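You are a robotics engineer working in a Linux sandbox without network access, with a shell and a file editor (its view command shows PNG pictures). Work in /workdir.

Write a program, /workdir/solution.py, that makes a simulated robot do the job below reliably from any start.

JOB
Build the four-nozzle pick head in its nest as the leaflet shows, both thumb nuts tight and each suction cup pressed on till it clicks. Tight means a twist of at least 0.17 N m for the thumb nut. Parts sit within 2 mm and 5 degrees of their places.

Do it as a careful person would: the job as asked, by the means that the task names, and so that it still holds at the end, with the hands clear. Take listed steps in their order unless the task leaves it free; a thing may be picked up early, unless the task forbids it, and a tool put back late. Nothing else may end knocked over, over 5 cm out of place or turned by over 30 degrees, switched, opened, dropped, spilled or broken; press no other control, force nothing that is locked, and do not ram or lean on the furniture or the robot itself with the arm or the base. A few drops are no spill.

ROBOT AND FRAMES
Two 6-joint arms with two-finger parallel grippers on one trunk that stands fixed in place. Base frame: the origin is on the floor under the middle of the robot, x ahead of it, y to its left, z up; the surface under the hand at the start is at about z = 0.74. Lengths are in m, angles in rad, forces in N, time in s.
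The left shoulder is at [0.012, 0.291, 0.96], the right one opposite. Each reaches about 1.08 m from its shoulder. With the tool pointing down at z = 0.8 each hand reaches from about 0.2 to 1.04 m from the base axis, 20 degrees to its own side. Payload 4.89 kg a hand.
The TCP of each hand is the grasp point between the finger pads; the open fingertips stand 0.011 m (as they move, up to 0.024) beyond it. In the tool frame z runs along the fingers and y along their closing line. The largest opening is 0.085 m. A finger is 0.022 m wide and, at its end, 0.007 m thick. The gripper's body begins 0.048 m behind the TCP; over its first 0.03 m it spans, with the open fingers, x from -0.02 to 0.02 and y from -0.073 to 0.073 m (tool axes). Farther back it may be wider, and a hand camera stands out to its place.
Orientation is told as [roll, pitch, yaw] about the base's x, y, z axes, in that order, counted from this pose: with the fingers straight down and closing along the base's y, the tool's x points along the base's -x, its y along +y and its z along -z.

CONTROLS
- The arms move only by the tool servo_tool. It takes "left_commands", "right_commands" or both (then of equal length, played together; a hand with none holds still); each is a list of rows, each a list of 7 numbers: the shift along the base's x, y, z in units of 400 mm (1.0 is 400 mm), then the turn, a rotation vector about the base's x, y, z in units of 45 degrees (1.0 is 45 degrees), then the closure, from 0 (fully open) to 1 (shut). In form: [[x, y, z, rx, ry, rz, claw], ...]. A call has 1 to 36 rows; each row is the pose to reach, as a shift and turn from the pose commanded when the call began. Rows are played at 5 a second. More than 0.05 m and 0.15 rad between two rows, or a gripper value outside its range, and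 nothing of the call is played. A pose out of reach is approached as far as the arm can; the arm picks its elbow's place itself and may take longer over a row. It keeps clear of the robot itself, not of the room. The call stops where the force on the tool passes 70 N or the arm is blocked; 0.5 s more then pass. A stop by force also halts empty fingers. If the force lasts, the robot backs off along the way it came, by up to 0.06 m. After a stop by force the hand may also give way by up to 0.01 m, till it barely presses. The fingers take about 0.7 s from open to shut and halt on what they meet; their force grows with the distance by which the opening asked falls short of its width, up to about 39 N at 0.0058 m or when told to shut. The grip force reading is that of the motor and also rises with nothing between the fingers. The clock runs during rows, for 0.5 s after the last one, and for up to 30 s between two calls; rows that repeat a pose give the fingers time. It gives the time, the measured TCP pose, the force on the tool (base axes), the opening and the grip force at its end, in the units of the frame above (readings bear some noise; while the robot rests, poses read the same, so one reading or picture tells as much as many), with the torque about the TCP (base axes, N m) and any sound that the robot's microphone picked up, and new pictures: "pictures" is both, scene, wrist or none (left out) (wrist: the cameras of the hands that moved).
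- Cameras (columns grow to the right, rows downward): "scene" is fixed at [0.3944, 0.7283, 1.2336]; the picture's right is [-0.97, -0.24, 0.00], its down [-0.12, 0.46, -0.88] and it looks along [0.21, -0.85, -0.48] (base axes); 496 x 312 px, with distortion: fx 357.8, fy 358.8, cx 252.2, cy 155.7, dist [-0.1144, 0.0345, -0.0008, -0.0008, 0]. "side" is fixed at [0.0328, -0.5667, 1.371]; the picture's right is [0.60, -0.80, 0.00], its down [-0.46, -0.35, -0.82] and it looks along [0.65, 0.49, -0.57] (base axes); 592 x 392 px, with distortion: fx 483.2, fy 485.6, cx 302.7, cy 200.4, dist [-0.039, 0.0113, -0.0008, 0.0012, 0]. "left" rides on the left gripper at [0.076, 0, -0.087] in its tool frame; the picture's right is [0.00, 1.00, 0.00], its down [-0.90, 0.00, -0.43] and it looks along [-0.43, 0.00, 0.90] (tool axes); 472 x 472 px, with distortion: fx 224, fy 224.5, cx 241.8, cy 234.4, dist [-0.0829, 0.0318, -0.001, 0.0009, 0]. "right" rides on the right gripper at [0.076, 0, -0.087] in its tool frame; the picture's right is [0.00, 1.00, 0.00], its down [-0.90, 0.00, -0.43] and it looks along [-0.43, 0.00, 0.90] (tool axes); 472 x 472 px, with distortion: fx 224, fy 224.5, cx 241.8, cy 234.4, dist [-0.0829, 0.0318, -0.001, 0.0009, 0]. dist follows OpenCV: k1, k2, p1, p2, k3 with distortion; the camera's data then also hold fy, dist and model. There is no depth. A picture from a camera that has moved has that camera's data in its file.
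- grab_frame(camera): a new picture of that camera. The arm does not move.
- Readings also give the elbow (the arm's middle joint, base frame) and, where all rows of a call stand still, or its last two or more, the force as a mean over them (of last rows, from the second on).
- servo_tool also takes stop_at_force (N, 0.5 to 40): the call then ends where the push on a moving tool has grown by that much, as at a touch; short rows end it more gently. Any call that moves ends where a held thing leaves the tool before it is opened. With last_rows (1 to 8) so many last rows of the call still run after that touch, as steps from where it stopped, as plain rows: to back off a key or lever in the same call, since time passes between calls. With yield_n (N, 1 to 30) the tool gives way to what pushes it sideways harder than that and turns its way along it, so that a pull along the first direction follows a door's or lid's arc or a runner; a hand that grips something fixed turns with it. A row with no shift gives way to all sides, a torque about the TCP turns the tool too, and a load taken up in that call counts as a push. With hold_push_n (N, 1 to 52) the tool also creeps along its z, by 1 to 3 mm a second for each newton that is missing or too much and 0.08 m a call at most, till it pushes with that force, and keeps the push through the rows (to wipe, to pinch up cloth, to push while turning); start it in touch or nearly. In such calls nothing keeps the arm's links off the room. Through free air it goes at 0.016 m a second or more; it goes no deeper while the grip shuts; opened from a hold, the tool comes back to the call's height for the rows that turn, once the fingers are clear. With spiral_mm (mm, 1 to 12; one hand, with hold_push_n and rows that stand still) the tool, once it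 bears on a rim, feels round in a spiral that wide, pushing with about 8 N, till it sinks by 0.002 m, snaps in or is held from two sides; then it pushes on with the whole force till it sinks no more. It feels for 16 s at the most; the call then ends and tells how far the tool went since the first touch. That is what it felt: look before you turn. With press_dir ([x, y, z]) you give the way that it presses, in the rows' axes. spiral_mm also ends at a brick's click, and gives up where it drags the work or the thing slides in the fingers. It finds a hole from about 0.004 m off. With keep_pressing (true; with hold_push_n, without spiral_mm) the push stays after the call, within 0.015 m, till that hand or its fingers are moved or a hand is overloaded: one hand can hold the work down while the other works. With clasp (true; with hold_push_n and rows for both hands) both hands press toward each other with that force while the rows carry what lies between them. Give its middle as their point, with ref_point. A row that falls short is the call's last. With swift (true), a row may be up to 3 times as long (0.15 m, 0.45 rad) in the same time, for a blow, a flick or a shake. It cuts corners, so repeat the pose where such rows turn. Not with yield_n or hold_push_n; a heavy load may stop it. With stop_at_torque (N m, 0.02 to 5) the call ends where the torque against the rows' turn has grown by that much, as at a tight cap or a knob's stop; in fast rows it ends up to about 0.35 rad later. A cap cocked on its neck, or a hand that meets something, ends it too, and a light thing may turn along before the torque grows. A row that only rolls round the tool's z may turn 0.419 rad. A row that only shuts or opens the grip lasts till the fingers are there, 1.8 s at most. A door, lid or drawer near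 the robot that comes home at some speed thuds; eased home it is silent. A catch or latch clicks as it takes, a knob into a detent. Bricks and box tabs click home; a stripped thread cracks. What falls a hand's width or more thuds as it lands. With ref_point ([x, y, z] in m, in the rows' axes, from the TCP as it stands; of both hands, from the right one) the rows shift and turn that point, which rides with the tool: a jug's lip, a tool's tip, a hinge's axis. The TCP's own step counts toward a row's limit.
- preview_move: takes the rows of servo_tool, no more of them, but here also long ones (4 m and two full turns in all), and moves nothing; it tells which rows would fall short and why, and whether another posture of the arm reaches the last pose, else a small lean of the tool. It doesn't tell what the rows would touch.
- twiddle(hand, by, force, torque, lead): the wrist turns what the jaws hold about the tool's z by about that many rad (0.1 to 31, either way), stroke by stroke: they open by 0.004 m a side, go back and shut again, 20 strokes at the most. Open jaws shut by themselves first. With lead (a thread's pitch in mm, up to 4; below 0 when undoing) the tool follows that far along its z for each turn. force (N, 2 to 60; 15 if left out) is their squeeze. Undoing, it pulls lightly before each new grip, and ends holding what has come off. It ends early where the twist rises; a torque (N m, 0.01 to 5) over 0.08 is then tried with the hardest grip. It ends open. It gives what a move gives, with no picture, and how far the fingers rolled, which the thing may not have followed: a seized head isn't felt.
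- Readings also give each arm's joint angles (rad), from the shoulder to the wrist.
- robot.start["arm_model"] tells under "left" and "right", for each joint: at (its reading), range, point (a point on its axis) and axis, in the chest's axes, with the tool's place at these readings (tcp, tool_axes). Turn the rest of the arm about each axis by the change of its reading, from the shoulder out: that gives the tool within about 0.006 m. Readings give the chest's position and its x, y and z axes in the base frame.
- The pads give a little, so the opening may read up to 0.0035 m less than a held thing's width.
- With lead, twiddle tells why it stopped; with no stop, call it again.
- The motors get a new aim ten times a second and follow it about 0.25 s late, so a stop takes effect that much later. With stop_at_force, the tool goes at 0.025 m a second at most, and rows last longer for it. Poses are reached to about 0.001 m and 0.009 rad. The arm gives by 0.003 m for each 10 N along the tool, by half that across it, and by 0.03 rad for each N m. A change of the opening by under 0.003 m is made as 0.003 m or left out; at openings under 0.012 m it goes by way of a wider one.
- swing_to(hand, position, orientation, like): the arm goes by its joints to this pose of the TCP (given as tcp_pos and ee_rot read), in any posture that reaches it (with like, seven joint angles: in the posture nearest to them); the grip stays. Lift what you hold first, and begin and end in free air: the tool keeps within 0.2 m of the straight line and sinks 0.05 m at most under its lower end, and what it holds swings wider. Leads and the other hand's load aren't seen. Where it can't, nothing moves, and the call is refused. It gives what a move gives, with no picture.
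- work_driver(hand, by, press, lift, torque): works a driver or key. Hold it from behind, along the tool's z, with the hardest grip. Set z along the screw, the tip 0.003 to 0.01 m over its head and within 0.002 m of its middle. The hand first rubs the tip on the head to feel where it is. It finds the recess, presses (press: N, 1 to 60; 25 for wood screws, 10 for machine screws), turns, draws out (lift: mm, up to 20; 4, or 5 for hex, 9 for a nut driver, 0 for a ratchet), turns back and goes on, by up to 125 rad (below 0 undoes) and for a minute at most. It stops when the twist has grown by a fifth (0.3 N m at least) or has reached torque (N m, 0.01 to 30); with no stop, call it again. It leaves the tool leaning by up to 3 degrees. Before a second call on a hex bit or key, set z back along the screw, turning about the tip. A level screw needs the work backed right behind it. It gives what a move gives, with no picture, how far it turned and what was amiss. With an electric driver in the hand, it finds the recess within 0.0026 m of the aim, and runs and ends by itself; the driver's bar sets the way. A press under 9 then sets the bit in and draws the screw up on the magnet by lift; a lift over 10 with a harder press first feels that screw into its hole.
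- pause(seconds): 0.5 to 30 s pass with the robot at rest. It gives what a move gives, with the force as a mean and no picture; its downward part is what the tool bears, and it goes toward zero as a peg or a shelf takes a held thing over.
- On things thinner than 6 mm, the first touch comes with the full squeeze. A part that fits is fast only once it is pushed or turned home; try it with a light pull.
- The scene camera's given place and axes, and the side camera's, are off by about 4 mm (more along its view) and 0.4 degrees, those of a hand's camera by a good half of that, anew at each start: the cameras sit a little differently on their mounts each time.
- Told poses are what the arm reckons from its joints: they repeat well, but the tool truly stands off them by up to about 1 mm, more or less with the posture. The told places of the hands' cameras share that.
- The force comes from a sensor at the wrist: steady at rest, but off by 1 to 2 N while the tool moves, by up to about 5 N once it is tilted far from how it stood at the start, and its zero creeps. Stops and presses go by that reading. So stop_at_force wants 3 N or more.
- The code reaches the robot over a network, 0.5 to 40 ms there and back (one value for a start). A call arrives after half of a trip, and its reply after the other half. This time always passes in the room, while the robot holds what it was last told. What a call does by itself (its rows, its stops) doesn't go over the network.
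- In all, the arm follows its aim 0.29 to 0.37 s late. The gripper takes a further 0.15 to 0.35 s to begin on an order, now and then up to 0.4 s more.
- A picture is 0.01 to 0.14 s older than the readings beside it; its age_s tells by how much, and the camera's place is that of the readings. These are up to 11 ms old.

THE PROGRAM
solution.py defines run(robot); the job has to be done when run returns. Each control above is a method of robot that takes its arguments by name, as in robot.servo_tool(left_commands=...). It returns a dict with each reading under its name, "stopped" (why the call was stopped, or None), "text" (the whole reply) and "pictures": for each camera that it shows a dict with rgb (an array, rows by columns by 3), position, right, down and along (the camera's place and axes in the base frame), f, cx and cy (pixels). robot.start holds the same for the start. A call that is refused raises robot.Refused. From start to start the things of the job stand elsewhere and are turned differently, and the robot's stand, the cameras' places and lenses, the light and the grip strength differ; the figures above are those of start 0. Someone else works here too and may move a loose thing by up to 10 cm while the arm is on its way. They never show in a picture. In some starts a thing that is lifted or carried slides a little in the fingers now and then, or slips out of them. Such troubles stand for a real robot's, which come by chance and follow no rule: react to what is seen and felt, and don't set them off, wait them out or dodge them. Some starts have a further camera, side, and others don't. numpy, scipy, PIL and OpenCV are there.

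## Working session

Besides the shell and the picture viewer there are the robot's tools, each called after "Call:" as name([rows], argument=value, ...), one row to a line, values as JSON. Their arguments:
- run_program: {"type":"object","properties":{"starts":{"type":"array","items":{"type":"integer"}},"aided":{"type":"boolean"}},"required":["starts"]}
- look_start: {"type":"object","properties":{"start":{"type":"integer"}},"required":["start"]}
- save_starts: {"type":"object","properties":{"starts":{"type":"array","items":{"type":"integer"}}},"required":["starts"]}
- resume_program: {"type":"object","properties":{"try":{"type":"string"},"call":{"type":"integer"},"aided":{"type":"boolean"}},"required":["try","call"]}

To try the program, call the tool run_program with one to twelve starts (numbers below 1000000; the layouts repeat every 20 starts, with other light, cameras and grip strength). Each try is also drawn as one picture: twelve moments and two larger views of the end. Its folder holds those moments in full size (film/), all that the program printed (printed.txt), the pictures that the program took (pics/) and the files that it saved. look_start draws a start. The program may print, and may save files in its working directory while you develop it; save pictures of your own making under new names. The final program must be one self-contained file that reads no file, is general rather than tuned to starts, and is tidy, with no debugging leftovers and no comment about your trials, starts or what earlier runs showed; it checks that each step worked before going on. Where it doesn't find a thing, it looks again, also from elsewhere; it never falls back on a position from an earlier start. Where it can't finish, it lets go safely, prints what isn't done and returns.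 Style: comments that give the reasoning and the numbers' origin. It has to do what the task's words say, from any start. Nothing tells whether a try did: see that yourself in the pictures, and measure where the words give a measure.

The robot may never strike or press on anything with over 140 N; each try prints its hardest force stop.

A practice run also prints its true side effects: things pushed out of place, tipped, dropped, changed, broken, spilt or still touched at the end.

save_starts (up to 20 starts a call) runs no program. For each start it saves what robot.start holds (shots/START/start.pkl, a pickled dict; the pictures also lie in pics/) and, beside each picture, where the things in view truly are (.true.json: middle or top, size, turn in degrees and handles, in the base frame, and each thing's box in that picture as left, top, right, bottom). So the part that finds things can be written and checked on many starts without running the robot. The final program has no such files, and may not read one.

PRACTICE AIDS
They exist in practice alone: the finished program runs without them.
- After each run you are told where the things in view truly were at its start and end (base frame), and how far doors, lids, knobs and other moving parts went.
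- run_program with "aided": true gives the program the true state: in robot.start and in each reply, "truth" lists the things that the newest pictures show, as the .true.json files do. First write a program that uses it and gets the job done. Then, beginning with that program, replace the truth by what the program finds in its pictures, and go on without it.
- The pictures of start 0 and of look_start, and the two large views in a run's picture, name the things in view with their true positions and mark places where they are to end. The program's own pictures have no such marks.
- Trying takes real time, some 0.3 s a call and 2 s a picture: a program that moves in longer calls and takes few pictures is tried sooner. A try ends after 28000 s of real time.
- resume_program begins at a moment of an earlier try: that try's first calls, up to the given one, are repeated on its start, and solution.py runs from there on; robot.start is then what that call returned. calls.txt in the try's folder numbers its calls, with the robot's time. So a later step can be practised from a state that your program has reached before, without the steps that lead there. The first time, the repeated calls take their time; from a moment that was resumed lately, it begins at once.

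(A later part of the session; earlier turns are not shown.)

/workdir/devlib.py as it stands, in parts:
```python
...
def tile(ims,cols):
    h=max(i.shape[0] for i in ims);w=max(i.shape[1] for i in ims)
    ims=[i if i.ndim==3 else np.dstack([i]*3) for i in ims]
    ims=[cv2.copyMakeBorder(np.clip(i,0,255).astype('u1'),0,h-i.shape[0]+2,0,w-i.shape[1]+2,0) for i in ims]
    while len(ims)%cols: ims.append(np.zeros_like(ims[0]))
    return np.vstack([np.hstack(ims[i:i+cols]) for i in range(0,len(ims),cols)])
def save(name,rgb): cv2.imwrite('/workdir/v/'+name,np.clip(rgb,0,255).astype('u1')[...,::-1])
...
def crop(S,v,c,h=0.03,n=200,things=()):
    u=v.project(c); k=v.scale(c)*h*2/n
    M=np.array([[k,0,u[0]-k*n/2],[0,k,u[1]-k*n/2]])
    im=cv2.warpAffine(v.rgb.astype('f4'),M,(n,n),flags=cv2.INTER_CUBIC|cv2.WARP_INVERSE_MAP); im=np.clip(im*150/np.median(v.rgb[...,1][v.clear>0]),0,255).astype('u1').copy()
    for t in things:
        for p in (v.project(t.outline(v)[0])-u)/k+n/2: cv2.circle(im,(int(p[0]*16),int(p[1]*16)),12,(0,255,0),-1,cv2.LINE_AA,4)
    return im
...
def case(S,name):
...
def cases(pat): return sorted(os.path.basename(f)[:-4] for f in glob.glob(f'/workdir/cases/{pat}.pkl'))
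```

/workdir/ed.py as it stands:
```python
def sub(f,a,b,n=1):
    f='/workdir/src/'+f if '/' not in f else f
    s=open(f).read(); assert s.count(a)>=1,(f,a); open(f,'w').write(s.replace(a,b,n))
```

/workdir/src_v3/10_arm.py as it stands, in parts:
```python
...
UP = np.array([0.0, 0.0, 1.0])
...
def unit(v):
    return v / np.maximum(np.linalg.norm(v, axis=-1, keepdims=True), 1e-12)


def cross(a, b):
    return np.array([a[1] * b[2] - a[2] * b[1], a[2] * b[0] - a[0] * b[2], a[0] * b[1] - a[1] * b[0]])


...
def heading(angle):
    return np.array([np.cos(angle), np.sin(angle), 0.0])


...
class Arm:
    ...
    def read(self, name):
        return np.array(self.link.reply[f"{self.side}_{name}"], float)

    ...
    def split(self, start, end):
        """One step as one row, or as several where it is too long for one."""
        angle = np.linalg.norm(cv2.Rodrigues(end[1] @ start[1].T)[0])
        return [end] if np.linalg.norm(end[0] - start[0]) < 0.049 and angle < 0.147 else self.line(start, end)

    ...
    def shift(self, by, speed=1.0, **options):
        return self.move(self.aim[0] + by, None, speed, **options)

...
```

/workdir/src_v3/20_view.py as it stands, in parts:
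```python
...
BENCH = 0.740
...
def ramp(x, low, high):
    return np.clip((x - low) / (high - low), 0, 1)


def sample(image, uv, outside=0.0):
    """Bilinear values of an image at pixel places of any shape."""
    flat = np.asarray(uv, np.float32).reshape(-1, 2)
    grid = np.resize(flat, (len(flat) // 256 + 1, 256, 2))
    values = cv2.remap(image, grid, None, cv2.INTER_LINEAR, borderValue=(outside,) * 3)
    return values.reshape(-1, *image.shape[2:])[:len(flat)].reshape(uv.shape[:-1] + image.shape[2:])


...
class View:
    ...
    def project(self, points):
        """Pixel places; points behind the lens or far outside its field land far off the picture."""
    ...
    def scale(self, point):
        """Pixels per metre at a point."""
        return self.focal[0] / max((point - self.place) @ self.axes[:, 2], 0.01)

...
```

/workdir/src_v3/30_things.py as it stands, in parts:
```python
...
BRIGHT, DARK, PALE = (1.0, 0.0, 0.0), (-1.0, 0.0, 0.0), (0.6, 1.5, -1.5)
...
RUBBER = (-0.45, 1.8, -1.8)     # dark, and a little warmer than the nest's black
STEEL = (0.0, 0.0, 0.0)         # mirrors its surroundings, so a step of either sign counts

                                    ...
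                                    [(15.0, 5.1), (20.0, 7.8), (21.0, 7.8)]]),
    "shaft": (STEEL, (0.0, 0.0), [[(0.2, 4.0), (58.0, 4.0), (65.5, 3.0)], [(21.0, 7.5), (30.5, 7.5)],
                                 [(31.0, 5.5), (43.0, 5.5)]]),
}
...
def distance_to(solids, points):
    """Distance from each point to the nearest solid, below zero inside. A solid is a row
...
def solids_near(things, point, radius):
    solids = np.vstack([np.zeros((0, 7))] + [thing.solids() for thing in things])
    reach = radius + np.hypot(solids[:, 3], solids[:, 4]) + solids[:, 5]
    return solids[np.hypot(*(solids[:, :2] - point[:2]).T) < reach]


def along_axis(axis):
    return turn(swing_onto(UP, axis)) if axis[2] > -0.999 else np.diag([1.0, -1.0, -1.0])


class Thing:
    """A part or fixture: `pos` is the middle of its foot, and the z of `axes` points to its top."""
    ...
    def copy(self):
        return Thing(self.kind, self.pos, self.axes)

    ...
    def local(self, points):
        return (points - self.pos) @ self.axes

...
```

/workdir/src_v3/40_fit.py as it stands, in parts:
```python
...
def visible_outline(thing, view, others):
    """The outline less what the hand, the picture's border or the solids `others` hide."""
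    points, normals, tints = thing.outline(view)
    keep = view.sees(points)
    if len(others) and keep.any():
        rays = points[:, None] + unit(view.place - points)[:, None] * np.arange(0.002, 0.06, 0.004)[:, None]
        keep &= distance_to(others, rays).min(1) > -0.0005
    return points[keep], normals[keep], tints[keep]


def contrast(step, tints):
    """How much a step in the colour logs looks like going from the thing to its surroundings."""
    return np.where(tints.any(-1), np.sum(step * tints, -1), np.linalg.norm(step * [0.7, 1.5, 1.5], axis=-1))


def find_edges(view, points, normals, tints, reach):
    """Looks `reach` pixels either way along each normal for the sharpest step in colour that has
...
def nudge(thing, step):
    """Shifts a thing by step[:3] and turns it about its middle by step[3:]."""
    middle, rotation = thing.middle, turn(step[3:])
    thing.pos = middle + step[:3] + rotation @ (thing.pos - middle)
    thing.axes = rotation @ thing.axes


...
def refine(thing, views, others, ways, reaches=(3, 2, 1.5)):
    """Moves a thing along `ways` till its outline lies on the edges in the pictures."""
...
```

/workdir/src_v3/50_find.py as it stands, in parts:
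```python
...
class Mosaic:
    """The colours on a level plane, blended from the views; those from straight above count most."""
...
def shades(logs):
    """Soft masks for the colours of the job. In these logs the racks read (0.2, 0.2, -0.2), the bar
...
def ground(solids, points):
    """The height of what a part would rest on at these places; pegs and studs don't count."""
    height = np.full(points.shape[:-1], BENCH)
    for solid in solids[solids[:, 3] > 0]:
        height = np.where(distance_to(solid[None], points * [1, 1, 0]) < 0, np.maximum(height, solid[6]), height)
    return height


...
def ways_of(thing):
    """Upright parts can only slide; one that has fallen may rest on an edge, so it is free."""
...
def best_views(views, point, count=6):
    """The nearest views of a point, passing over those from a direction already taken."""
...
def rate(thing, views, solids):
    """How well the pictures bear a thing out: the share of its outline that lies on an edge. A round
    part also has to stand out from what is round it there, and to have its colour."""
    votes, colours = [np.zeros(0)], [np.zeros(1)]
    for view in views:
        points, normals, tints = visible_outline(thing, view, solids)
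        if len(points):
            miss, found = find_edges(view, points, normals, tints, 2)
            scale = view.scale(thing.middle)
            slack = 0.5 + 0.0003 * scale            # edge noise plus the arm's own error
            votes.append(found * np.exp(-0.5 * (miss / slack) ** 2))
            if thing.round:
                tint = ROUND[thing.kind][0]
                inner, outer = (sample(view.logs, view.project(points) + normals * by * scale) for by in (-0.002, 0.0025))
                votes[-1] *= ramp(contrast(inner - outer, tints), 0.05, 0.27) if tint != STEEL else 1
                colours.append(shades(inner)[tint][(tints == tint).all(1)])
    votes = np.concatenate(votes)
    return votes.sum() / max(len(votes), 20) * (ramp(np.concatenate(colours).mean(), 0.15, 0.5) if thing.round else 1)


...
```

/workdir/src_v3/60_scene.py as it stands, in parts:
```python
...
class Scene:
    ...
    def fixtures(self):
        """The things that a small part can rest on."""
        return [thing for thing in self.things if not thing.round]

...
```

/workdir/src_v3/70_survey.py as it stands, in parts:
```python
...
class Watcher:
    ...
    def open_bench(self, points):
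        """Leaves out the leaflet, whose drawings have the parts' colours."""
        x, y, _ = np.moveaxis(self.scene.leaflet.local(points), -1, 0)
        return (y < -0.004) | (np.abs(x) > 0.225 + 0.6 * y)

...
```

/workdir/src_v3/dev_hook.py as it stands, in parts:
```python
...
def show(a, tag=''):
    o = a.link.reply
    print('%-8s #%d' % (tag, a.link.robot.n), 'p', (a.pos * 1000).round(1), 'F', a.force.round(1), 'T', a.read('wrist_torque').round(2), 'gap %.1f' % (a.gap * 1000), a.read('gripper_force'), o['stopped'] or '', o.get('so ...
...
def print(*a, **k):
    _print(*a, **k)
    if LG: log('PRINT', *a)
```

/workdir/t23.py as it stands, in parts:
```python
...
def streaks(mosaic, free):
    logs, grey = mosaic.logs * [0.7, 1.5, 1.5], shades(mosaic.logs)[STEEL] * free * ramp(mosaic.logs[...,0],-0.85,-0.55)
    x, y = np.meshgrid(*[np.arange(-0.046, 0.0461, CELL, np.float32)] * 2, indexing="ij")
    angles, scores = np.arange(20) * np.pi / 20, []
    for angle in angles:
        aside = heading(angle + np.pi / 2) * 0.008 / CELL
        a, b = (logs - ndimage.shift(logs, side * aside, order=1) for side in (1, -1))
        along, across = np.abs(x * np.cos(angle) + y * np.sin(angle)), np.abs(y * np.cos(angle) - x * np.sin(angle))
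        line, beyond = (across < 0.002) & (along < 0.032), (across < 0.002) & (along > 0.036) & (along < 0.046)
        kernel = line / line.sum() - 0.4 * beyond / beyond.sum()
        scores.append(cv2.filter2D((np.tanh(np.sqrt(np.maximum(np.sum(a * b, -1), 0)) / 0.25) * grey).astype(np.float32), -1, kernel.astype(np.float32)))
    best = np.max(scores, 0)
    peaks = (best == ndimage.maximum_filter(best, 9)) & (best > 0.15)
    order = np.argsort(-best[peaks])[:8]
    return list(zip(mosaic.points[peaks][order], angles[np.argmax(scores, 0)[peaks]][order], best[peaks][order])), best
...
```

```bash
cd /workdir && cat > t24.py <<'E'
exec(open('t23.py').read().split('ims=[]')[0])
def laid_shaft(middle, angle, solids):
    """A shaft that lies over a place, sloping so that its middle is as low as the ground lets it be."""
    along, radii = np.array([(0, 4), (10, 4), (21, 7.5), (30, 7.5), (43, 5.5), (52, 4), (65, 3)]).T / 1000 - [[0.031], [0]]
    slopes = np.linspace(-0.5, 0.5, 33)
    needs = ground(solids, middle + along[:, None] * heading(angle)) + radii - slopes[:, None] * along
    best = needs.max(1).argmin()
    axis = unit(heading(angle) + UP * slopes[best])
    return Thing("shaft", np.append(middle[:2], needs[best].max()) - axis * 0.032, along_axis(axis))
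def slide(thing, views, solids, radius):
    steps = np.arange(-radius, radius + 1e-4, 0.0015)
    shifts = np.stack([*np.meshgrid(steps, steps), np.zeros((len(steps),) * 2)], -1).reshape(-1, 3)
    total, count = np.zeros(len(shifts)), 1
    for view in views:
        points, normals, tints = visible_outline(thing, view, solids)
        uv = view.project(points) + (view.project(thing.middle + shifts) - view.project(thing.middle))[:, None]
        probe = normals * max(1.2, 0.001 * view.scale(thing.middle))
        fall = contrast(sample(view.logs, uv - probe) - sample(view.logs, uv + probe), tints)
        total, count = total + np.tanh(fall / 0.5).sum(1), count + len(points)
    thing.pos += shifts[total.argmax()]
    thing.score = total.max() / count
    return thing
ims=[]
for n in cases('shaft_*'):
    job,vs,x=case(S,n); p=x['place']; sc=job.scene
    t=time.process_time()
    mosaic=Mosaic(vs,BENCH+0.014,p[:2]-.15,p[:2]+.15,sharp=6)
    known=[t for t in sc.things if t.round]
    free=job.open_bench(mosaic.points)&mosaic.seen&(distance_to(solids_near(known,mosaic.points[0,0],2.0),mosaic.points*[1,1,0])>0.001)
    c,best=streaks(mosaic,free)
    tr=[np.array(y['centre']) for y in x['after'] if 'shaft' in y['name'] and y['tilt']>30 and np.abs(np.array(y['centre'])[:2]-p[:2]).max()<.15]
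    out=[]
    for q,a,s in c:
        views,solids=best_views(vs,q),solids_near(sc.fixtures(),q,0.1); pair=[]
        for angle in (a,a+np.pi):
            th=slide(laid_shaft(q,angle,solids),views,solids,0.0075)
            refine(th,views,solids,ways_of(th),(3,3,2,2,1.5)); th.score=rate(th,views,solids); pair.append(th)
        pair.sort(key=lambda t:-t.score); th=pair[0]
        d=min([np.linalg.norm(th.middle-y) for y in tr] or [1])
        out.append('%.2f'%th.score+('(%.2f)*%.1f'%(pair[1].score,d*1000) if d<.015 else ''))
        if views and (th.score>.5 or d<.015) and len(ims)<70:
            im=crop(S,views[0],th.middle,0.045,140,[th]); cv2.putText(im,'%s %.2f'%(n[6:],th.score),(2,12),0,0.4,(255,255,0),1); ims.append(im)
    print(n,len(tr),' '.join(out),'%.1fs'%(time.process_time()-t))
save('a.png',tile(ims,10))
E
python3 t24.py
```

```text
shaft_41_055 1 0.43 0.77 0.67 0.59 0.52 0.42(0.32)*7.4 0.73 0.51(0.44)*4.0 1.1s
shaft_41_069 2 0.53(0.53)*4.0 0.50 0.53 0.54(0.50)*7.9 0.61 0.34 0.35 0.74 0.9s
shaft_41_083 1 0.54(0.52)*3.1 0.43 0.43 0.09 0.09 0.14 0.45 0.38 0.9s
shaft_41_097 3 0.56(0.51)*13.7 0.53(0.51)*3.2 0.47(0.42)*6.9 0.46 0.64 0.48 0.53 0.58 0.9s
shaft_44_055 1 0.60(0.55)*2.1 0.68 0.54 0.53 0.58 0.57 0.57 0.66 0.8s
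shaft_44_069 2 0.54(0.52)*2.9 0.60(0.57)*4.2 0.30 0.35 0.60 0.34 0.08 0.06 0.9s
shaft_44_083 2 0.54(0.53)*3.0 0.61(0.48)*1.7 0.59 0.37 0.48 0.57 0.51 0.54 0.8s
shaft_44_097 4 0.57(0.56)*2.1 0.61(0.56)*3.5 0.59(0.51)*1.3 0.59(0.51)*1.8 0.48 0.68 0.08 0.09 1.0s
shaft_47_055 1 0.53(0.46)*11.0 0.65 0.78 0.36 0.36 0.63 0.24 0.67 0.8s
shaft_47_069 2 0.54(0.52)*2.4 0.57(0.46)*4.8 0.71 0.82 0.52 0.68 0.60 0.45 0.8s
shaft_47_083 2 0.55(0.52)*3.5 0.27 0.43 0.62 0.51(0.34)*2.2 0.63 0.30 0.41 1.2s
shaft_47_097 3 0.45(0.43)*4.1 0.63(0.55)*1.3 0.45 0.62(0.57)*3.1 0.71 0.71 0.77 0.50 1.3s
shaft_52_055 1 0.59(0.41)*1.2 0.65 0.64 0.50 0.51 0.89 0.44 0.32 1.0s
shaft_52_069 2 0.51(0.48)*8.5 0.61(0.45)*0.7 0.63 0.71 0.56 0.66 0.62 0.56 1.0s
shaft_52_083 3 0.43(0.41)*4.4 0.50(0.45)*3.3 0.66(0.49)*1.5 0.69 0.68 0.66 0.68 0.66 1.4sTraceback (most recent call last):
  File "/workdir/t24.py", line 37, in <module>
    refine(th,views,solids,ways_of(th),(3,3,2,2,1.5)); th.score=rate(th,views,solids); pair.append(th)
    ~~~~~~^^^^^^^^^^^^^^^^^^^^^^^^^^^^^^^^^^^^^^^^^^^
  File "/workdir/src/40_fit.py", line 76, in refine
    points, gain, miss = (np.concatenate([f[i] for f in found]) for i in range(3))
    ^^^^^^^^^^^^^^^^^^
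  File "/workdir/src/40_fit.py", line 76, in <genexpr>
    points, gain, miss = (np.concatenate([f[i] for f in found]) for i in range(3))
                          ~~~~~~~~~~~~~~^^^^^^^^^^^^^^^^^^^^^^^
ValueError: need at least one array to concatenate
```

View /workdir/v/a.png

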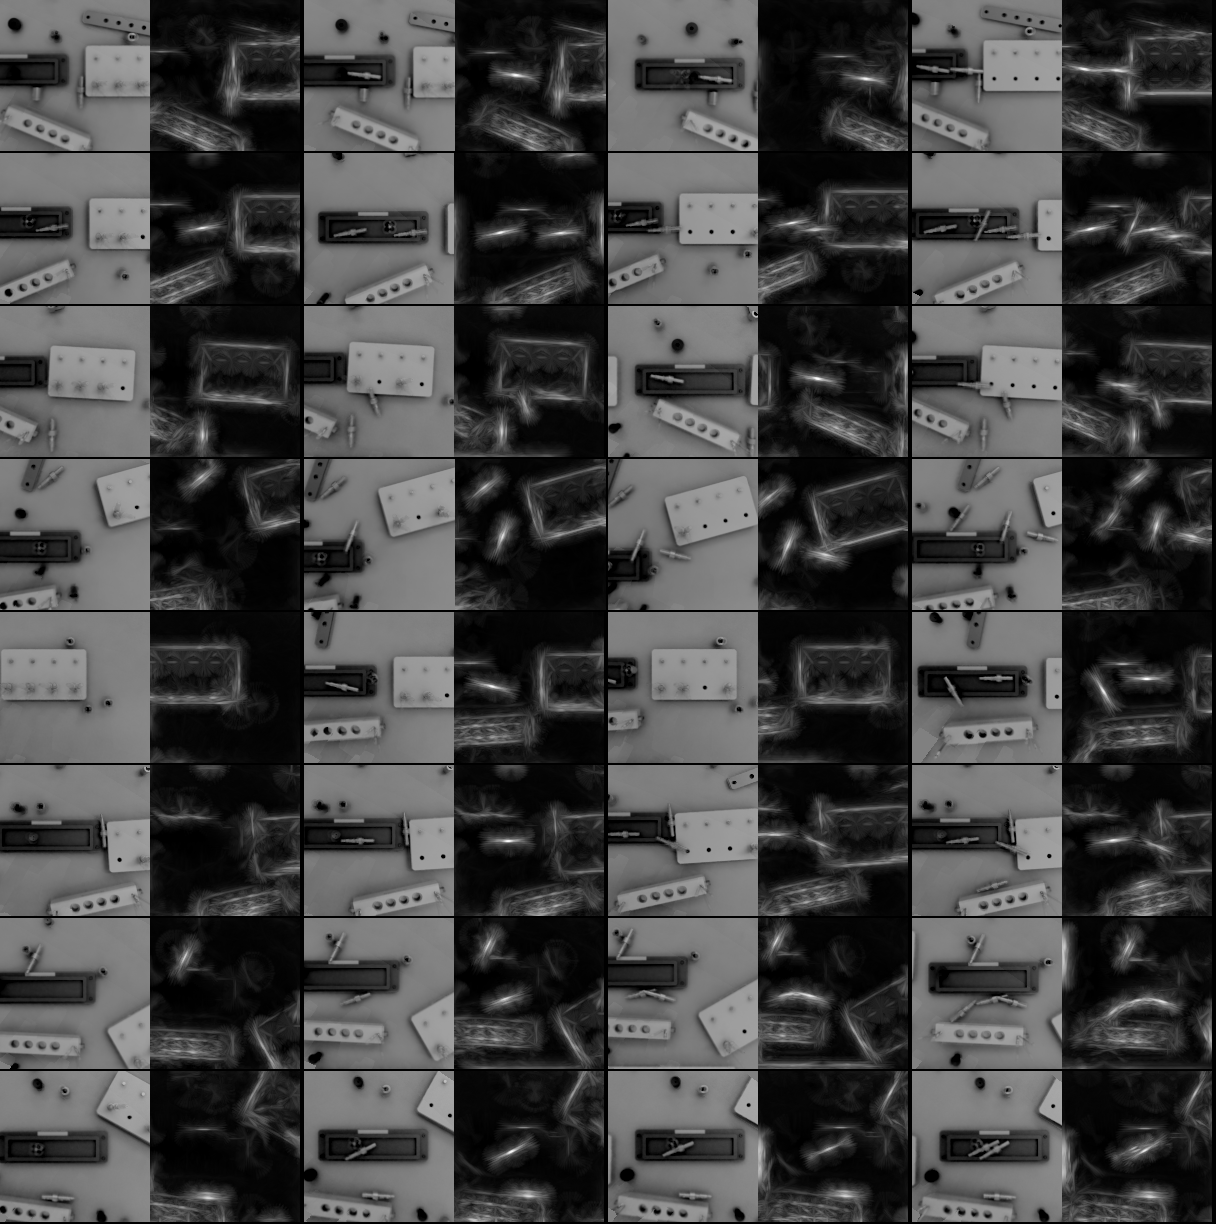

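```bash
cd /workdir && cat > t25.py <<'E'
exec(open('t24.py').read().split('ims=[]\nfor')[0])
ALONG, ACROSS = np.meshgrid(np.arange(-9, 75.1, 1.2) / 1000, np.arange(-12, 12.1, 1.2) / 1000, indexing="ij")
RAD=np.interp(ALONG*1000,[-0.6,0.6,20.5,21.5,30,31,42.5,43.5,58,65,66.5],[-2,4,4,7.5,7.5,5.5,5.5,4,4,3,-2])/1000
INSIDE=ramp(RAD-np.abs(ACROSS),-0.001,0.001)
def likeness(shaft, views, show=None):
    total, count = np.zeros(ALONG.shape), np.zeros(ALONG.shape)
    for view in views:
        side = unit(cross(shaft.axis, view.place - shaft.middle))
        uv = view.project(shaft.pos + ALONG[..., None] * shaft.axis + ACROSS[..., None] * side)
        logs, clear = sample(view.logs, uv) * [0.7, 1.5, 1.5], sample(view.clear, uv).min(1, keepdims=True)
        a, b = logs - logs[:, :2].mean(1, keepdims=True), logs - logs[:, -2:].mean(1, keepdims=True)
        odd = np.sqrt(np.clip(np.sum(a*b,-1),0,np.minimum(np.sum(a*a,-1),np.sum(b*b,-1))))
        total, count = total + clear * np.tanh(odd / 0.25), count + clear
    seen = count > 0.5
    if show is not None: show.append(cv2.resize((255*total/np.maximum(count,.5)).T,None,fx=2,fy=2))
    if seen.mean() < 0.4: return 0.0
    return np.corrcoef(total[seen] / count[seen], INSIDE[seen])[0, 1]
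def climb(shaft, views, sizes=(4,2,1,0.5)):
    shaft.score = likeness(shaft, views)
    for size in sizes:
        for _ in range(3):
            before = shaft.score
            side=unit(cross(UP,shaft.axis)); zero=np.zeros(3)
            for way in (np.append(shaft.axis*0.001,zero),np.append(side*0.0005,zero),np.append(zero,UP*0.02),np.append(UP*0.001,zero),np.append(zero,side*0.03)):
                for sign in (1,-1):
                    trial = shaft.copy(); nudge(trial, way*size*sign); trial.score = likeness(trial, views)
                    if trial.score > shaft.score: shaft = trial; break
            if shaft.score == before: break
    return shaft
ims=[]
for n in cases('shaft_*'):
    job,vs,x=case(S,n); p=x['place']; sc=job.scene
    t=time.process_time()
    mosaic=Mosaic(vs,BENCH+0.014,p[:2]-.15,p[:2]+.15,sharp=6)
    known=[t for t in sc.things if t.round]
    free=job.open_bench(mosaic.points)&mosaic.seen&(distance_to(solids_near(known,mosaic.points[0,0],2.0),mosaic.points*[1,1,0])>0.001)
    c,best=streaks(mosaic,free)
    tr=[y for y in x['after'] if 'shaft' in y['name'] and y['tilt']>30 and np.abs(np.array(y['centre'])[:2]-p[:2]).max()<.15]
    out=[]
    for q,a,s in c:
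        views,solids=best_views(vs,q),solids_near(sc.fixtures(),q,0.1); pair=[]
        if not views: continue
        for angle in (a,a+np.pi):
            pair.append(climb(laid_shaft(q,angle,solids),views))
        pair.sort(key=lambda t:-t.score); th=pair[0]
        d,y=min([(np.linalg.norm(th.middle-y['centre']),y['tilt']) for y in tr] or [(1,0)])
        out.append('%.2f'%th.score+('(%.2f)*%.1f/%.0f'%(pair[1].score,d*1000,np.degrees(np.arccos(th.axis[2]))-y) if d<.015 else ''))
        if views and (th.score>.6 or d<.015) and len(ims)<80:
            im=crop(S,views[0],th.middle,0.045,140,[th]); cv2.putText(im,'%s %.2f'%(n[6:],th.score),(2,12),0,0.4,(255,255,0),1); sh=[]; likeness(th,views,sh); ims.append(np.vstack([im,np.dstack([sh[0][:,:140]]*3)]))
    print(n,len(tr),' '.join(out),'%.1fs'%(time.process_time()-t))
save('a.png',tile(ims,10))
E
python3 t25.py
```

```text
shaft_41_055 1 0.48 0.82 0.47 0.72 0.79 0.70 0.77 0.69 1.7s
shaft_41_069 2 0.83(0.80)*4.2/-4 0.57 0.61 0.61 0.66 0.70 0.84 0.73 1.9s
shaft_41_083 1 0.81(0.79)*8.3/-5 0.75 0.73 0.82 0.82 0.82 0.71 0.49 2.9s
shaft_41_097 3 0.82(0.79)*3.5/10 0.82(0.81)*2.0/-22 0.74(0.70)*9.2/16 0.53 0.57 0.74 0.83 0.77 1.8s
shaft_44_055 1 0.85(0.85)*6.8/-18 0.71 0.80 0.67 0.76 0.78 0.67 0.74 1.5s
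shaft_44_069 2 0.86(0.85)*1.6/3 0.87(0.85)*2.8/-18 0.44 0.50 0.73 0.58 0.80 0.80 1.6s
shaft_44_083 2 0.87(0.86)*2.2/-7 0.85(0.82)*3.9/4 0.65 0.74 0.68 0.70 0.69 0.68 1.7s
shaft_44_097 4 0.86(0.86)*2.8/-3 0.85(0.85)*3.2/-2 0.83(0.81)*3.9/2 0.78(0.77)*8.2/-4 0.73 0.77 0.89 0.79 2.0s
shaft_47_055 1 0.90(0.88)*6.0/0 0.78 0.70 0.77 0.73 0.77 0.71 0.78 1.7s
shaft_47_069 2 0.88(0.86)*1.1/-2 0.77(0.75)*4.2/-13 0.76 0.73 0.77 0.74 0.75 0.74 1.5s
shaft_47_083 2 0.83(0.82)*5.5/1 0.50 0.66 0.76 0.77(0.76)*4.4/-7 0.75 0.49 0.74 1.7s
shaft_47_097 3 0.89(0.86)*2.5/-1 0.80(0.79)*6.6/-22 0.76 0.78(0.77)*1.3/-8 0.72 0.77 0.78 0.71 1.8s
shaft_52_055 1 0.80(0.77)*8.7/2 0.83 0.77 0.76 0.79 0.68 0.75 0.83 1.4s
shaft_52_069 2 0.84(0.83)*2.6/2 0.77(0.75)*5.7/1 0.81 0.83 0.80 0.73 0.73 0.81 1.7s
shaft_52_083 3 0.82(0.80)*2.4/3 0.90(0.87)*0.3/2 0.79(0.76)*11.5/13 0.79 0.75 0.81 0.80 0.79 2.0s
shaft_52_097 4 0.85(0.83)*2.8/-0 0.84(0.83)*8.7/3 0.85(0.85)*5.7/5 0.00 0.69 0.75(0.68)*10.5/-32 0.65 1.3s
shaft_56_055 0 0.73 0.72 0.77 0.76 0.71 0.74 0.62 0.79 2.0s
shaft_56_069 1 0.88(0.87)*3.9/-4 0.74 0.65 0.77 0.64 0.81 0.79 0.70 1.5s
shaft_56_083 0 0.66 0.64 0.78 0.74 0.75 0.74 0.74 0.71 1.6s
shaft_56_097 2 0.84(0.81)*7.3/-3 0.85(0.66)*3.1/24 0.68 0.90 0.90 0.90 0.80 0.59 1.5s
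shaft_57_055 1 0.49 0.69 0.64 0.63 0.66 0.80 0.66 0.77 1.8s
shaft_57_069 2 0.84(0.82)*2.1/4 0.55 0.74 0.78 0.65 0.64 0.62(0.59)*8.0/0 0.74 1.8s
shaft_57_083 3 0.82(0.81)*1.8/4 0.66(0.65)*7.4/-3 0.78 0.74 0.79(0.74)*12.0/24 0.74 0.74 0.70 1.8s
shaft_57_097 4 0.84(0.81)*1.8/6 0.74(0.73)*6.7/-6 0.62 0.67(0.66)*7.3/-15 0.76 0.70 0.65 0.57 1.7s
shaft_58_055 1 0.68(0.67)*12.2/23 0.66 0.84 0.84 0.60 0.78 0.68 0.56 1.8s
shaft_58_069 2 0.82(0.81)*8.1/-4 0.61(0.58)*11.6/10 0.76 0.83 0.83 0.66 0.73 0.69 1.7s
shaft_58_083 3 0.77(0.74)*11.3/36 0.63(0.62)*10.3/18 0.71(0.68)*9.3/21 0.75 0.81 0.84 0.73 0.69 1.9s
shaft_58_097 4 0.82 0.66 0.71(0.69)*12.1/31 0.52 0.78 0.79(0.73)*5.0/6 0.69 0.72 1.9s
shaft_65_055 1 0.80(0.77)*6.7/-1 0.71 0.65 0.80 0.70 0.85 0.80 0.80 2.0s
shaft_65_070 2 0.88(0.83)*2.2/2 0.77(0.77)*5.6/4 0.88 0.74 0.83 0.68 0.80 0.80 1.5s
shaft_65_084 2 0.78(0.78)*7.8/21 0.78(0.77)*2.2/-16 0.59 0.77 0.50 0.62 0.81 0.81 1.5s
shaft_65_098 3 0.59(0.52)*10.2/19 0.79(0.77)*3.4/14 0.78 0.46 0.53 0.58(0.50)*8.9/2 0.57 0.79 1.9s
```

```bash
cd /workdir && cat > t26.py <<'E'
exec(open('t24.py').read().split('ims=[]\nfor')[0])
A,C=np.meshgrid(np.arange(-45,45,0.25)/1000,np.arange(-14,14,0.25)/1000,indexing='xy')
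ims=[]
for n in ['shaft_41_069','shaft_47_055','shaft_52_055','shaft_52_083','shaft_56_069','shaft_58_069','shaft_47_069','shaft_57_055','shaft_65_055','shaft_41_055']:
    job,vs,x=case(S,n); p=x['place']; sc=job.scene
    y=x['new'][-1]; c=np.array(y['centre']); views=best_views(vs,c)
    best=None
    for a in np.arange(60)*np.pi/60:
        sc_=0
        for v in views:
            pts=c+np.arange(-30,31,2)[:,None]/1000*heading(a); o=heading(a+np.pi/2)*.009
            l0,l1,l2=(sample(v.logs,v.project(pts+k*o))*[.7,1.5,1.5] for k in (0,1,-1))
            sc_+=np.tanh(np.sqrt(np.maximum(np.sum((l0-l1)*(l0-l2),-1),0))/.25).mean()
        if best is None or sc_>best[0]: best=(sc_,a)
    ax=heading(best[1])
    for v in (views*4)[:4]:
        side=unit(cross(ax,v.place-c)); im=cv2.remap(v.rgb,v.project(c+A[...,None]*ax+C[...,None]*side).astype('f4'),None,cv2.INTER_CUBIC)
        ims.append(im*(150/np.median(v.rgb[...,1][v.clear>0])))
save('a.png',tile(ims,4))
E
python3 t26.py
```

```text
(no output)
```

View /workdir/v/a.png

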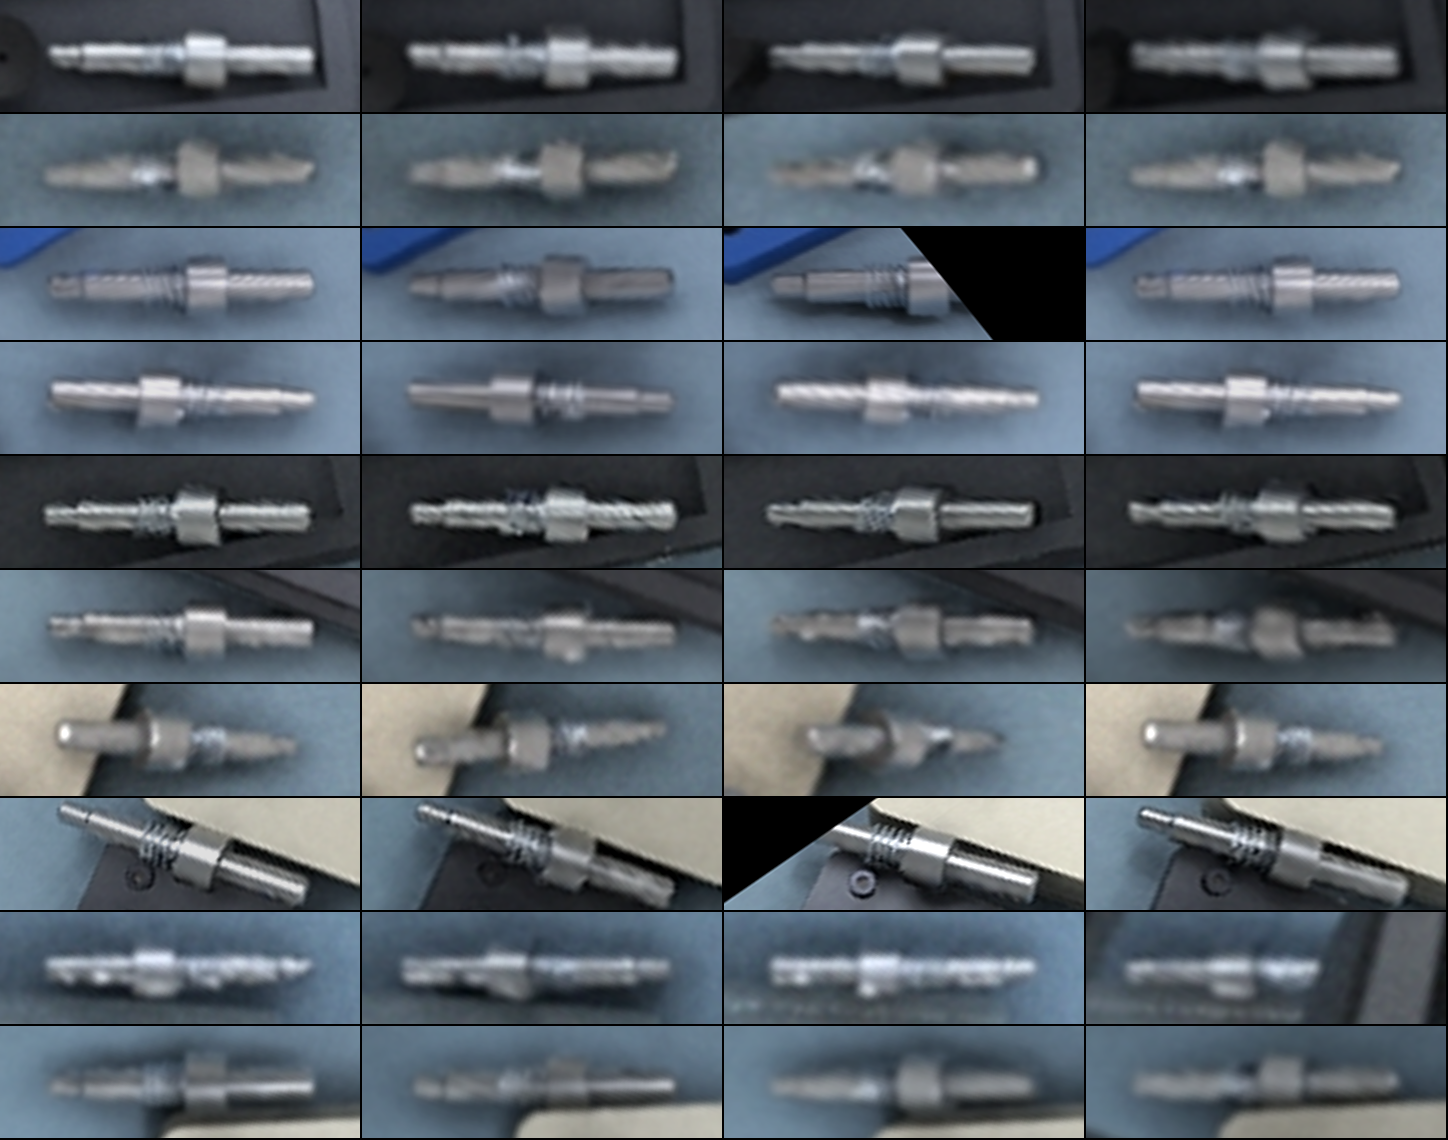

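```bash
cd /workdir && python3 - <<'E'
from ed import sub
sub('30_things.py','''STEEL = (0.0, 0.0, 0.0)         # mirrors its surroundings, so a step of either sign counts''','''STEEL = (0.8, 1.5, -1.5)        # brighter than the nest and warmer than the bench''')
sub('30_things.py','''[(21.0, 7.5), (30.5, 7.5)],
                                 [(31.0, 5.5), (43.0, 5.5)]]),''','''[(22.0, 7.3), (31.8, 7.3)],
                                 [(32.0, 5.0), (43.0, 5.0)]]),''')
sub('40_fit.py','''    return points[keep], normals[keep], tints[keep]


def contrast(step, tints):
    """How much a step in the colour logs looks like going from the thing to its surroundings."""
    return np.where(tints.any(-1), np.sum(step * tints, -1), np.linalg.norm(step * [0.7, 1.5, 1.5], axis=-1))
''','''    if thing.kind == "shaft":
        tints = steel_against(sample(view.logs, view.project(points) + normals * 0.004 * view.scale(thing.middle)))
    return points[keep], normals[keep], tints[keep]


def steel_against(logs):
    """The tint of steel before a ground of these colours: only the racks and the block outshine it."""
    pale = (logs[..., 0] > 0.0) & (logs[..., 1] - logs[..., 2] > 0.15)
    return np.where(pale[..., None], DARK, STEEL)


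def contrast(step, tints):
    """How much a step in the colour logs looks like going from the thing to its surroundings."""
    return np.sum(step * tints, -1)
''')
sub('50_find.py','''                votes[-1] *= ramp(contrast(inner - outer, tints), 0.05, 0.27) if tint != STEEL else 1
''','''                votes[-1] *= ramp(contrast(inner - outer, tints), 0.05, 0.27)
''')
sub('./t23.py','a, b = (logs - ndimage.shift(logs, side * aside, order=1) for side in (1, -1))','a, b = (contrast(mosaic.logs - beside, steel_against(beside)) for beside in (ndimage.shift(mosaic.logs, side * aside, order=1) for side in (1, -1)))')
sub('./t23.py','np.tanh(np.sqrt(np.maximum(np.sum(a * b, -1), 0)) / 0.25) * grey','ramp(np.minimum(a, b), 0.05, 0.4) * grey')
sub('./t24.py',"pair=[]\n        for angle","pair=[]\n        if not views: continue\n        for angle")
E
python3 t23.py; python3 t24.py
```

```text
shaft_41_055 1 0.74 0.71 0.70 0.63 0.61*1 0.55 0.53 0.48 0.2s
shaft_41_069 2 0.99*1 0.82*1 0.70 0.69 0.68 0.68 0.67 0.54 0.2s
shaft_41_083 1 0.96*3 0.58 0.57 0.56 0.56 0.56 0.56 0.52 0.2s
shaft_41_097 3 0.96*2 0.87*1 0.70 0.70 0.68*6 0.68*8 0.68*4 0.68*3 0.2s
shaft_44_055 1 0.95*3 0.52 0.52 0.51 0.50 0.49 0.47 0.47 0.2s
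shaft_44_069 2 0.99*1 0.91*2 0.82 0.82 0.82 0.78 0.78 0.63 0.2s
shaft_44_083 2 0.93*4 0.81*3 0.55 0.54 0.54 0.54 0.47 0.43 0.2s
shaft_44_097 4 0.99*4 0.94*4 0.88*2 0.72*0 0.60 0.60 0.59 0.58 0.2s
shaft_47_055 1 0.99*3 0.71 0.52 0.47 0.46 0.36 0.35 0.33 0.2s
shaft_47_069 2 0.97*3 0.77 0.69*0 0.57 0.57 0.45 0.45 0.38 0.2s
shaft_47_083 2 1.00*1 0.88 0.73 0.70*3 0.61 0.60 0.59 0.57 0.2s
shaft_47_097 3 0.96*2 0.69 0.68 0.66*3 0.66*1 0.65 0.58 0.58 0.2s
shaft_52_055 1 0.79*2 0.71 0.62 0.62 0.59 0.59 0.58 0.56 0.2s
shaft_52_069 2 0.94*1 0.79*2 0.76 0.67 0.55 0.44 0.38 0.36 0.2s
shaft_52_083 3 0.91*2 0.88*1 0.73*4 0.33 0.32 0.32 0.29 0.29 0.2s
shaft_52_097 4 0.93*1 0.87*1 0.83*2 0.68 0.66 0.66*2 0.65 0.63 0.2s
shaft_56_055 0 0.33 0.33 0.26 0.26 0.26 0.26 0.25 0.25 0.2s
shaft_56_069 1 0.98*1 0.66 0.66 0.66 0.65 0.63 0.55 0.53 0.2s
shaft_56_083 0 0.55 0.53 0.42 0.42 0.42 0.42 0.42 0.42 0.2s
shaft_56_097 2 1.00*2 0.97*4 0.66 0.64 0.63 0.62 0.60 0.58 0.2s
shaft_57_055 1 0.65 0.63 0.58 0.57 0.54*3 0.50 0.48 0.48 0.2s
shaft_57_069 2 1.00*2 1.00*2 0.66 0.66 0.60 0.57 0.52 0.50*3 0.2s
shaft_57_083 3 0.79*1 0.79*3 0.62*1 0.62 0.60 0.60 0.60 0.59 0.2s
shaft_57_097 4 0.95*1 0.88*4 0.67 0.65 0.64*10 0.62 0.61 0.60 0.2s
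shaft_58_055 1 0.82*4 0.62 0.61 0.59 0.57 0.55 0.55 0.55 0.2s
shaft_58_069 2 0.92*1 0.86*6 0.60 0.55 0.51 0.51 0.51 0.49 0.2s
shaft_58_083 3 0.95*1 0.83*2 0.83*6 0.55 0.55 0.53 0.45 0.44 0.2s
shaft_58_097 4 0.91*2 0.88 0.85*9 0.80*6 0.79*3 0.78*7 0.77 0.77 0.2s
shaft_65_055 1 0.97*1 0.75 0.67 0.63 0.63 0.62 0.61 0.58 0.2s
shaft_65_070 2 0.98*1 0.86*0 0.72 0.65 0.65 0.61 0.60 0.59 0.2s
shaft_65_084 2 0.94*2 0.91 0.87 0.73 0.69 0.65 0.63*3 0.59 0.2s
shaft_65_098 3 0.95*1 0.93 0.89 0.89*1 0.71 0.63 0.63 0.57*1 0.2s
shaft_41_055 1 0.38 0.43 0.39 0.41 0.45(0.41)*3.3 0.33 0.38 0.74 0.8s
shaft_41_069 2 0.50(0.41)*2.4 0.50(0.34)*5.9 0.37 0.39 0.34 0.33 0.43 0.32 0.9s
shaft_41_083 1 0.41(0.38)*5.0 0.34 0.35 0.34 0.47 0.42 0.38 0.53 0.9s
shaft_41_097 3 0.50(0.44)*1.3 0.44(0.41)*1.7 0.34 0.32 0.45(0.34)*2.6 0.45(0.34)*2.6 0.46(0.33)*2.6 0.45(0.33)*2.6 1.0s
shaft_44_055 1 0.55(0.37)*0.8 0.37 0.45 0.53 0.07 0.38 0.43 0.51 0.7s
shaft_44_069 2 0.50(0.38)*1.6 0.47(0.40)*2.4 0.27 0.26 0.26 0.24 0.25 0.37 0.8s
shaft_44_083 2 0.54(0.39)*1.2 0.45(0.29)*3.0 0.56 0.48 0.41 0.33 0.33 0.35 0.8s
shaft_44_097 4 0.56(0.39)*0.9 0.47(0.39)*1.4 0.43(0.35)*2.8 0.53(0.37)*0.7 0.41 0.42 0.48 0.48 0.9s
shaft_47_055 1 0.40(0.35)*3.1 0.42 0.35 0.59 0.37 0.32 0.65 0.58 0.8s
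shaft_47_069 2 0.44(0.43)*7.7 0.38 0.53(0.45)*2.7 0.36 0.36 0.43 0.44 0.62 0.7s
shaft_47_083 2 0.52(0.37)*1.0 0.28 0.35 0.44(0.30)*2.6 0.34 0.59 0.55 0.30 1.0s
shaft_47_097 3 0.36(0.34)*3.8 0.37 0.45 0.52(0.41)*0.2 0.56(0.48)*1.9 0.34(0.30)*11.5 0.55 0.33 0.9s
shaft_52_055 1 0.35(0.35)*4.1 0.48 0.42 0.43 0.49 0.44 0.52 0.46 0.7s
shaft_52_069 2 0.39(0.33)*0.5 0.33(0.33)*4.4 0.50 0.39 0.34 0.52 0.35 0.53 0.9s
shaft_52_083 3 0.38(0.36)*1.2 0.36(0.29)*1.3 0.37(0.37)*3.1 0.31 0.36 0.30 0.34 0.38 0.9s
shaft_52_097 4 0.32(0.31)*3.7 0.39(0.39)*10.7 0.37(0.36)*1.3 0.38 0.69 0.40(0.29)*2.9 0.16 0.42 0.7s
shaft_56_055 0 0.26 0.37 0.50 0.14 0.13 0.13 0.35 0.10 1.0s
shaft_56_069 1 0.50(0.47)*1.9 0.38 0.44 0.35 0.45 0.43 0.57 0.63 0.7s
shaft_56_083 0 0.39 0.47 0.37 0.35 0.37 0.35 0.37 0.37 0.9s
shaft_56_097 2 0.52(0.39)*2.4 0.57(0.47)*1.7 0.69 0.76 0.29 0.36 0.36 0.45 0.7s
shaft_57_055 1 0.30 0.28 0.37 0.31 0.55(0.52)*8.9 0.38 0.34 0.47 0.9s
shaft_57_069 2 0.49(0.37)*0.9 0.49(0.36)*0.9 0.29 0.28 0.36 0.32 0.35 0.57(0.43)*11.3 0.9s
shaft_57_083 3 0.48(0.32)*1.0 0.48(0.39)*1.1 0.56(0.32)*1.6 0.28 0.33 0.36 0.38 0.42 0.9s
shaft_57_097 4 0.49(0.39)*2.1 0.37(0.34)*2.4 0.35 0.69 0.54(0.27)*1.7 0.35 0.49 0.68 1.2s
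shaft_58_055 1 0.38(0.36)*1.0 0.39 0.34 0.58 0.55 0.72 0.45 0.46 1.0s
shaft_58_069 2 0.44(0.36)*2.9 0.36(0.30)*1.2 0.43 0.57 0.32 0.29 0.49 0.50 0.9s
shaft_58_083 3 0.37(0.35)*4.3 0.40(0.34)*1.2 0.41(0.29)*1.8 0.51 0.49 0.43 0.30 0.60 0.9s
shaft_58_097 4 0.39(0.35)*3.7 0.29 0.37(0.32)*2.8 0.40(0.40)*4.0 0.39(0.27)*0.8 0.36(0.35)*11.6 0.27 0.29 1.0s
shaft_65_055 1 0.42(0.37)*1.3 0.43 0.48 0.41 0.42 0.44 0.80 0.46 0.7s
shaft_65_070 2 0.40(0.35)*4.2 0.50(0.45)*1.0 0.37 0.40 0.39 0.41 0.35 0.68 0.7s
shaft_65_084 2 0.34(0.31)*4.1 0.29 0.32 0.31 0.41 0.41 0.49(0.36)*0.6 0.47 0.9s
shaft_65_098 3 0.32(0.31)*6.1 0.27 0.34 0.52(0.40)*0.5 0.35 0.69 0.38 0.42(0.31)*1.3 1.2s
```

```bash
cd /workdir && cat > t27.py <<'E'
exec(open('t24.py').read().split('ims=[]\nfor')[0])
rows=[];ims=[]
for n in ['shaft_41_069','shaft_47_055','shaft_52_055','shaft_52_083','shaft_56_069','shaft_58_069','shaft_47_083','shaft_57_069','shaft_65_055','shaft_44_069']:
    job,vs,x=case(S,n); p=x['place']; sc=job.scene
    y=x['new'][-1]; c=np.array(y['centre']); views=best_views(vs,c); solids=solids_near(sc.fixtures(),c,.1)
    g=[slide(laid_shaft(c,a,solids),views,solids,0.0016) for a in np.arange(80)*np.pi/40]
    th=max(g,key=lambda t:t.score); s0=th.score; refine(th,views,solids,ways_of(th),(3,2,1.5))
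    print(n,'%.2f %.2f'%(s0,rate(th,views,solids)),(th.middle-c)*1000,th.axis[2])
    for v in views[:2]:
        pts,nr,ti=visible_outline(th,v,solids); miss,f=find_edges(v,pts,nr,ti,2)
        inner,outer=(sample(v.logs,v.project(pts)+nr*by*v.scale(c)) for by in (-.002,.0025))
        rows.append(np.column_stack([th.local(pts)[:,2]*1000,miss/v.scale(c)*1000,f,contrast(inner-outer,ti),shades(inner)[STEEL]]))
    ims.append(crop(S,views[0],c,.04,300,[th]))
r=np.vstack(rows)
for a,b in zip([-1,1,21,23,31,33,43,57,64],[1,21,23,31,33,43,57,64,67]):
    k=(r[:,0]>a)&(r[:,0]<=b); print(a,b,k.sum(),'miss %.2f sd %.2f found %.2f con %.2f col %.2f'%(np.median(r[k&(r[:,2]>0),1]),r[k&(r[:,2]>0),1].std(),r[k,2].mean(),np.median(r[k,3]),r[k,4].mean()))
save('a.png',tile(ims,5))
E
python3 t27.py
```

```text
shaft_41_069 0.74 0.49 [ 1.201  -0.1834 -1.9808] -0.00546323420166246
shaft_47_055 0.56 0.38 [ 0.1924 -1.0304 -3.4815] -0.044270224263732325
shaft_52_055 0.29 0.28 [-0.3681  0.1925 -2.002 ] -0.027931797422383185
shaft_52_083 0.51 0.35 [ 0.0326  0.3071 -2.1954] -0.05454955739733504
shaft_56_069 0.72 0.50 [ 0.3899 -0.7068 -2.0891] -0.04138411023704596
shaft_58_069 0.54 0.44 [ 1.3883  0.237  -2.7891] -0.08015907719680189
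shaft_47_083 0.84 0.52 [-0.5381  0.0294 -1.0931] -0.04525999868093307
shaft_57_069 0.61 0.49 [-0.2267 -0.0249 -0.8853] -0.09235332407691299
shaft_65_055 0.58 0.42 [ 0.6123 -0.3619 -1.2241] 0.006833495411258846
shaft_44_069 0.71 0.49 [ 1.2851 -0.3292 -0.97  ] 0.005050603876221138
-1 1 59 miss -0.57 sd 0.72 found 0.90 con 0.55 col 1.00
1 21 215 miss -0.93 sd 0.78 found 0.93 con 0.86 col 1.00
21 23 142 miss -0.07 sd 0.87 found 0.68 con 0.46 col 1.00
23 31 261 miss -0.67 sd 0.78 found 0.60 con 0.53 col 1.00
31 33 141 miss -0.45 sd 0.76 found 0.80 con 0.60 col 1.00
33 43 407 miss -0.84 sd 0.89 found 0.70 con 0.55 col 1.00
43 57 160 miss -0.80 sd 0.88 found 0.92 con 0.78 col 1.00
57 64 74 miss -0.67 sd 0.85 found 0.82 con 0.65 col 1.00
64 67 52 miss -0.21 sd 0.91 found 0.85 con 0.53 col 1.00
```

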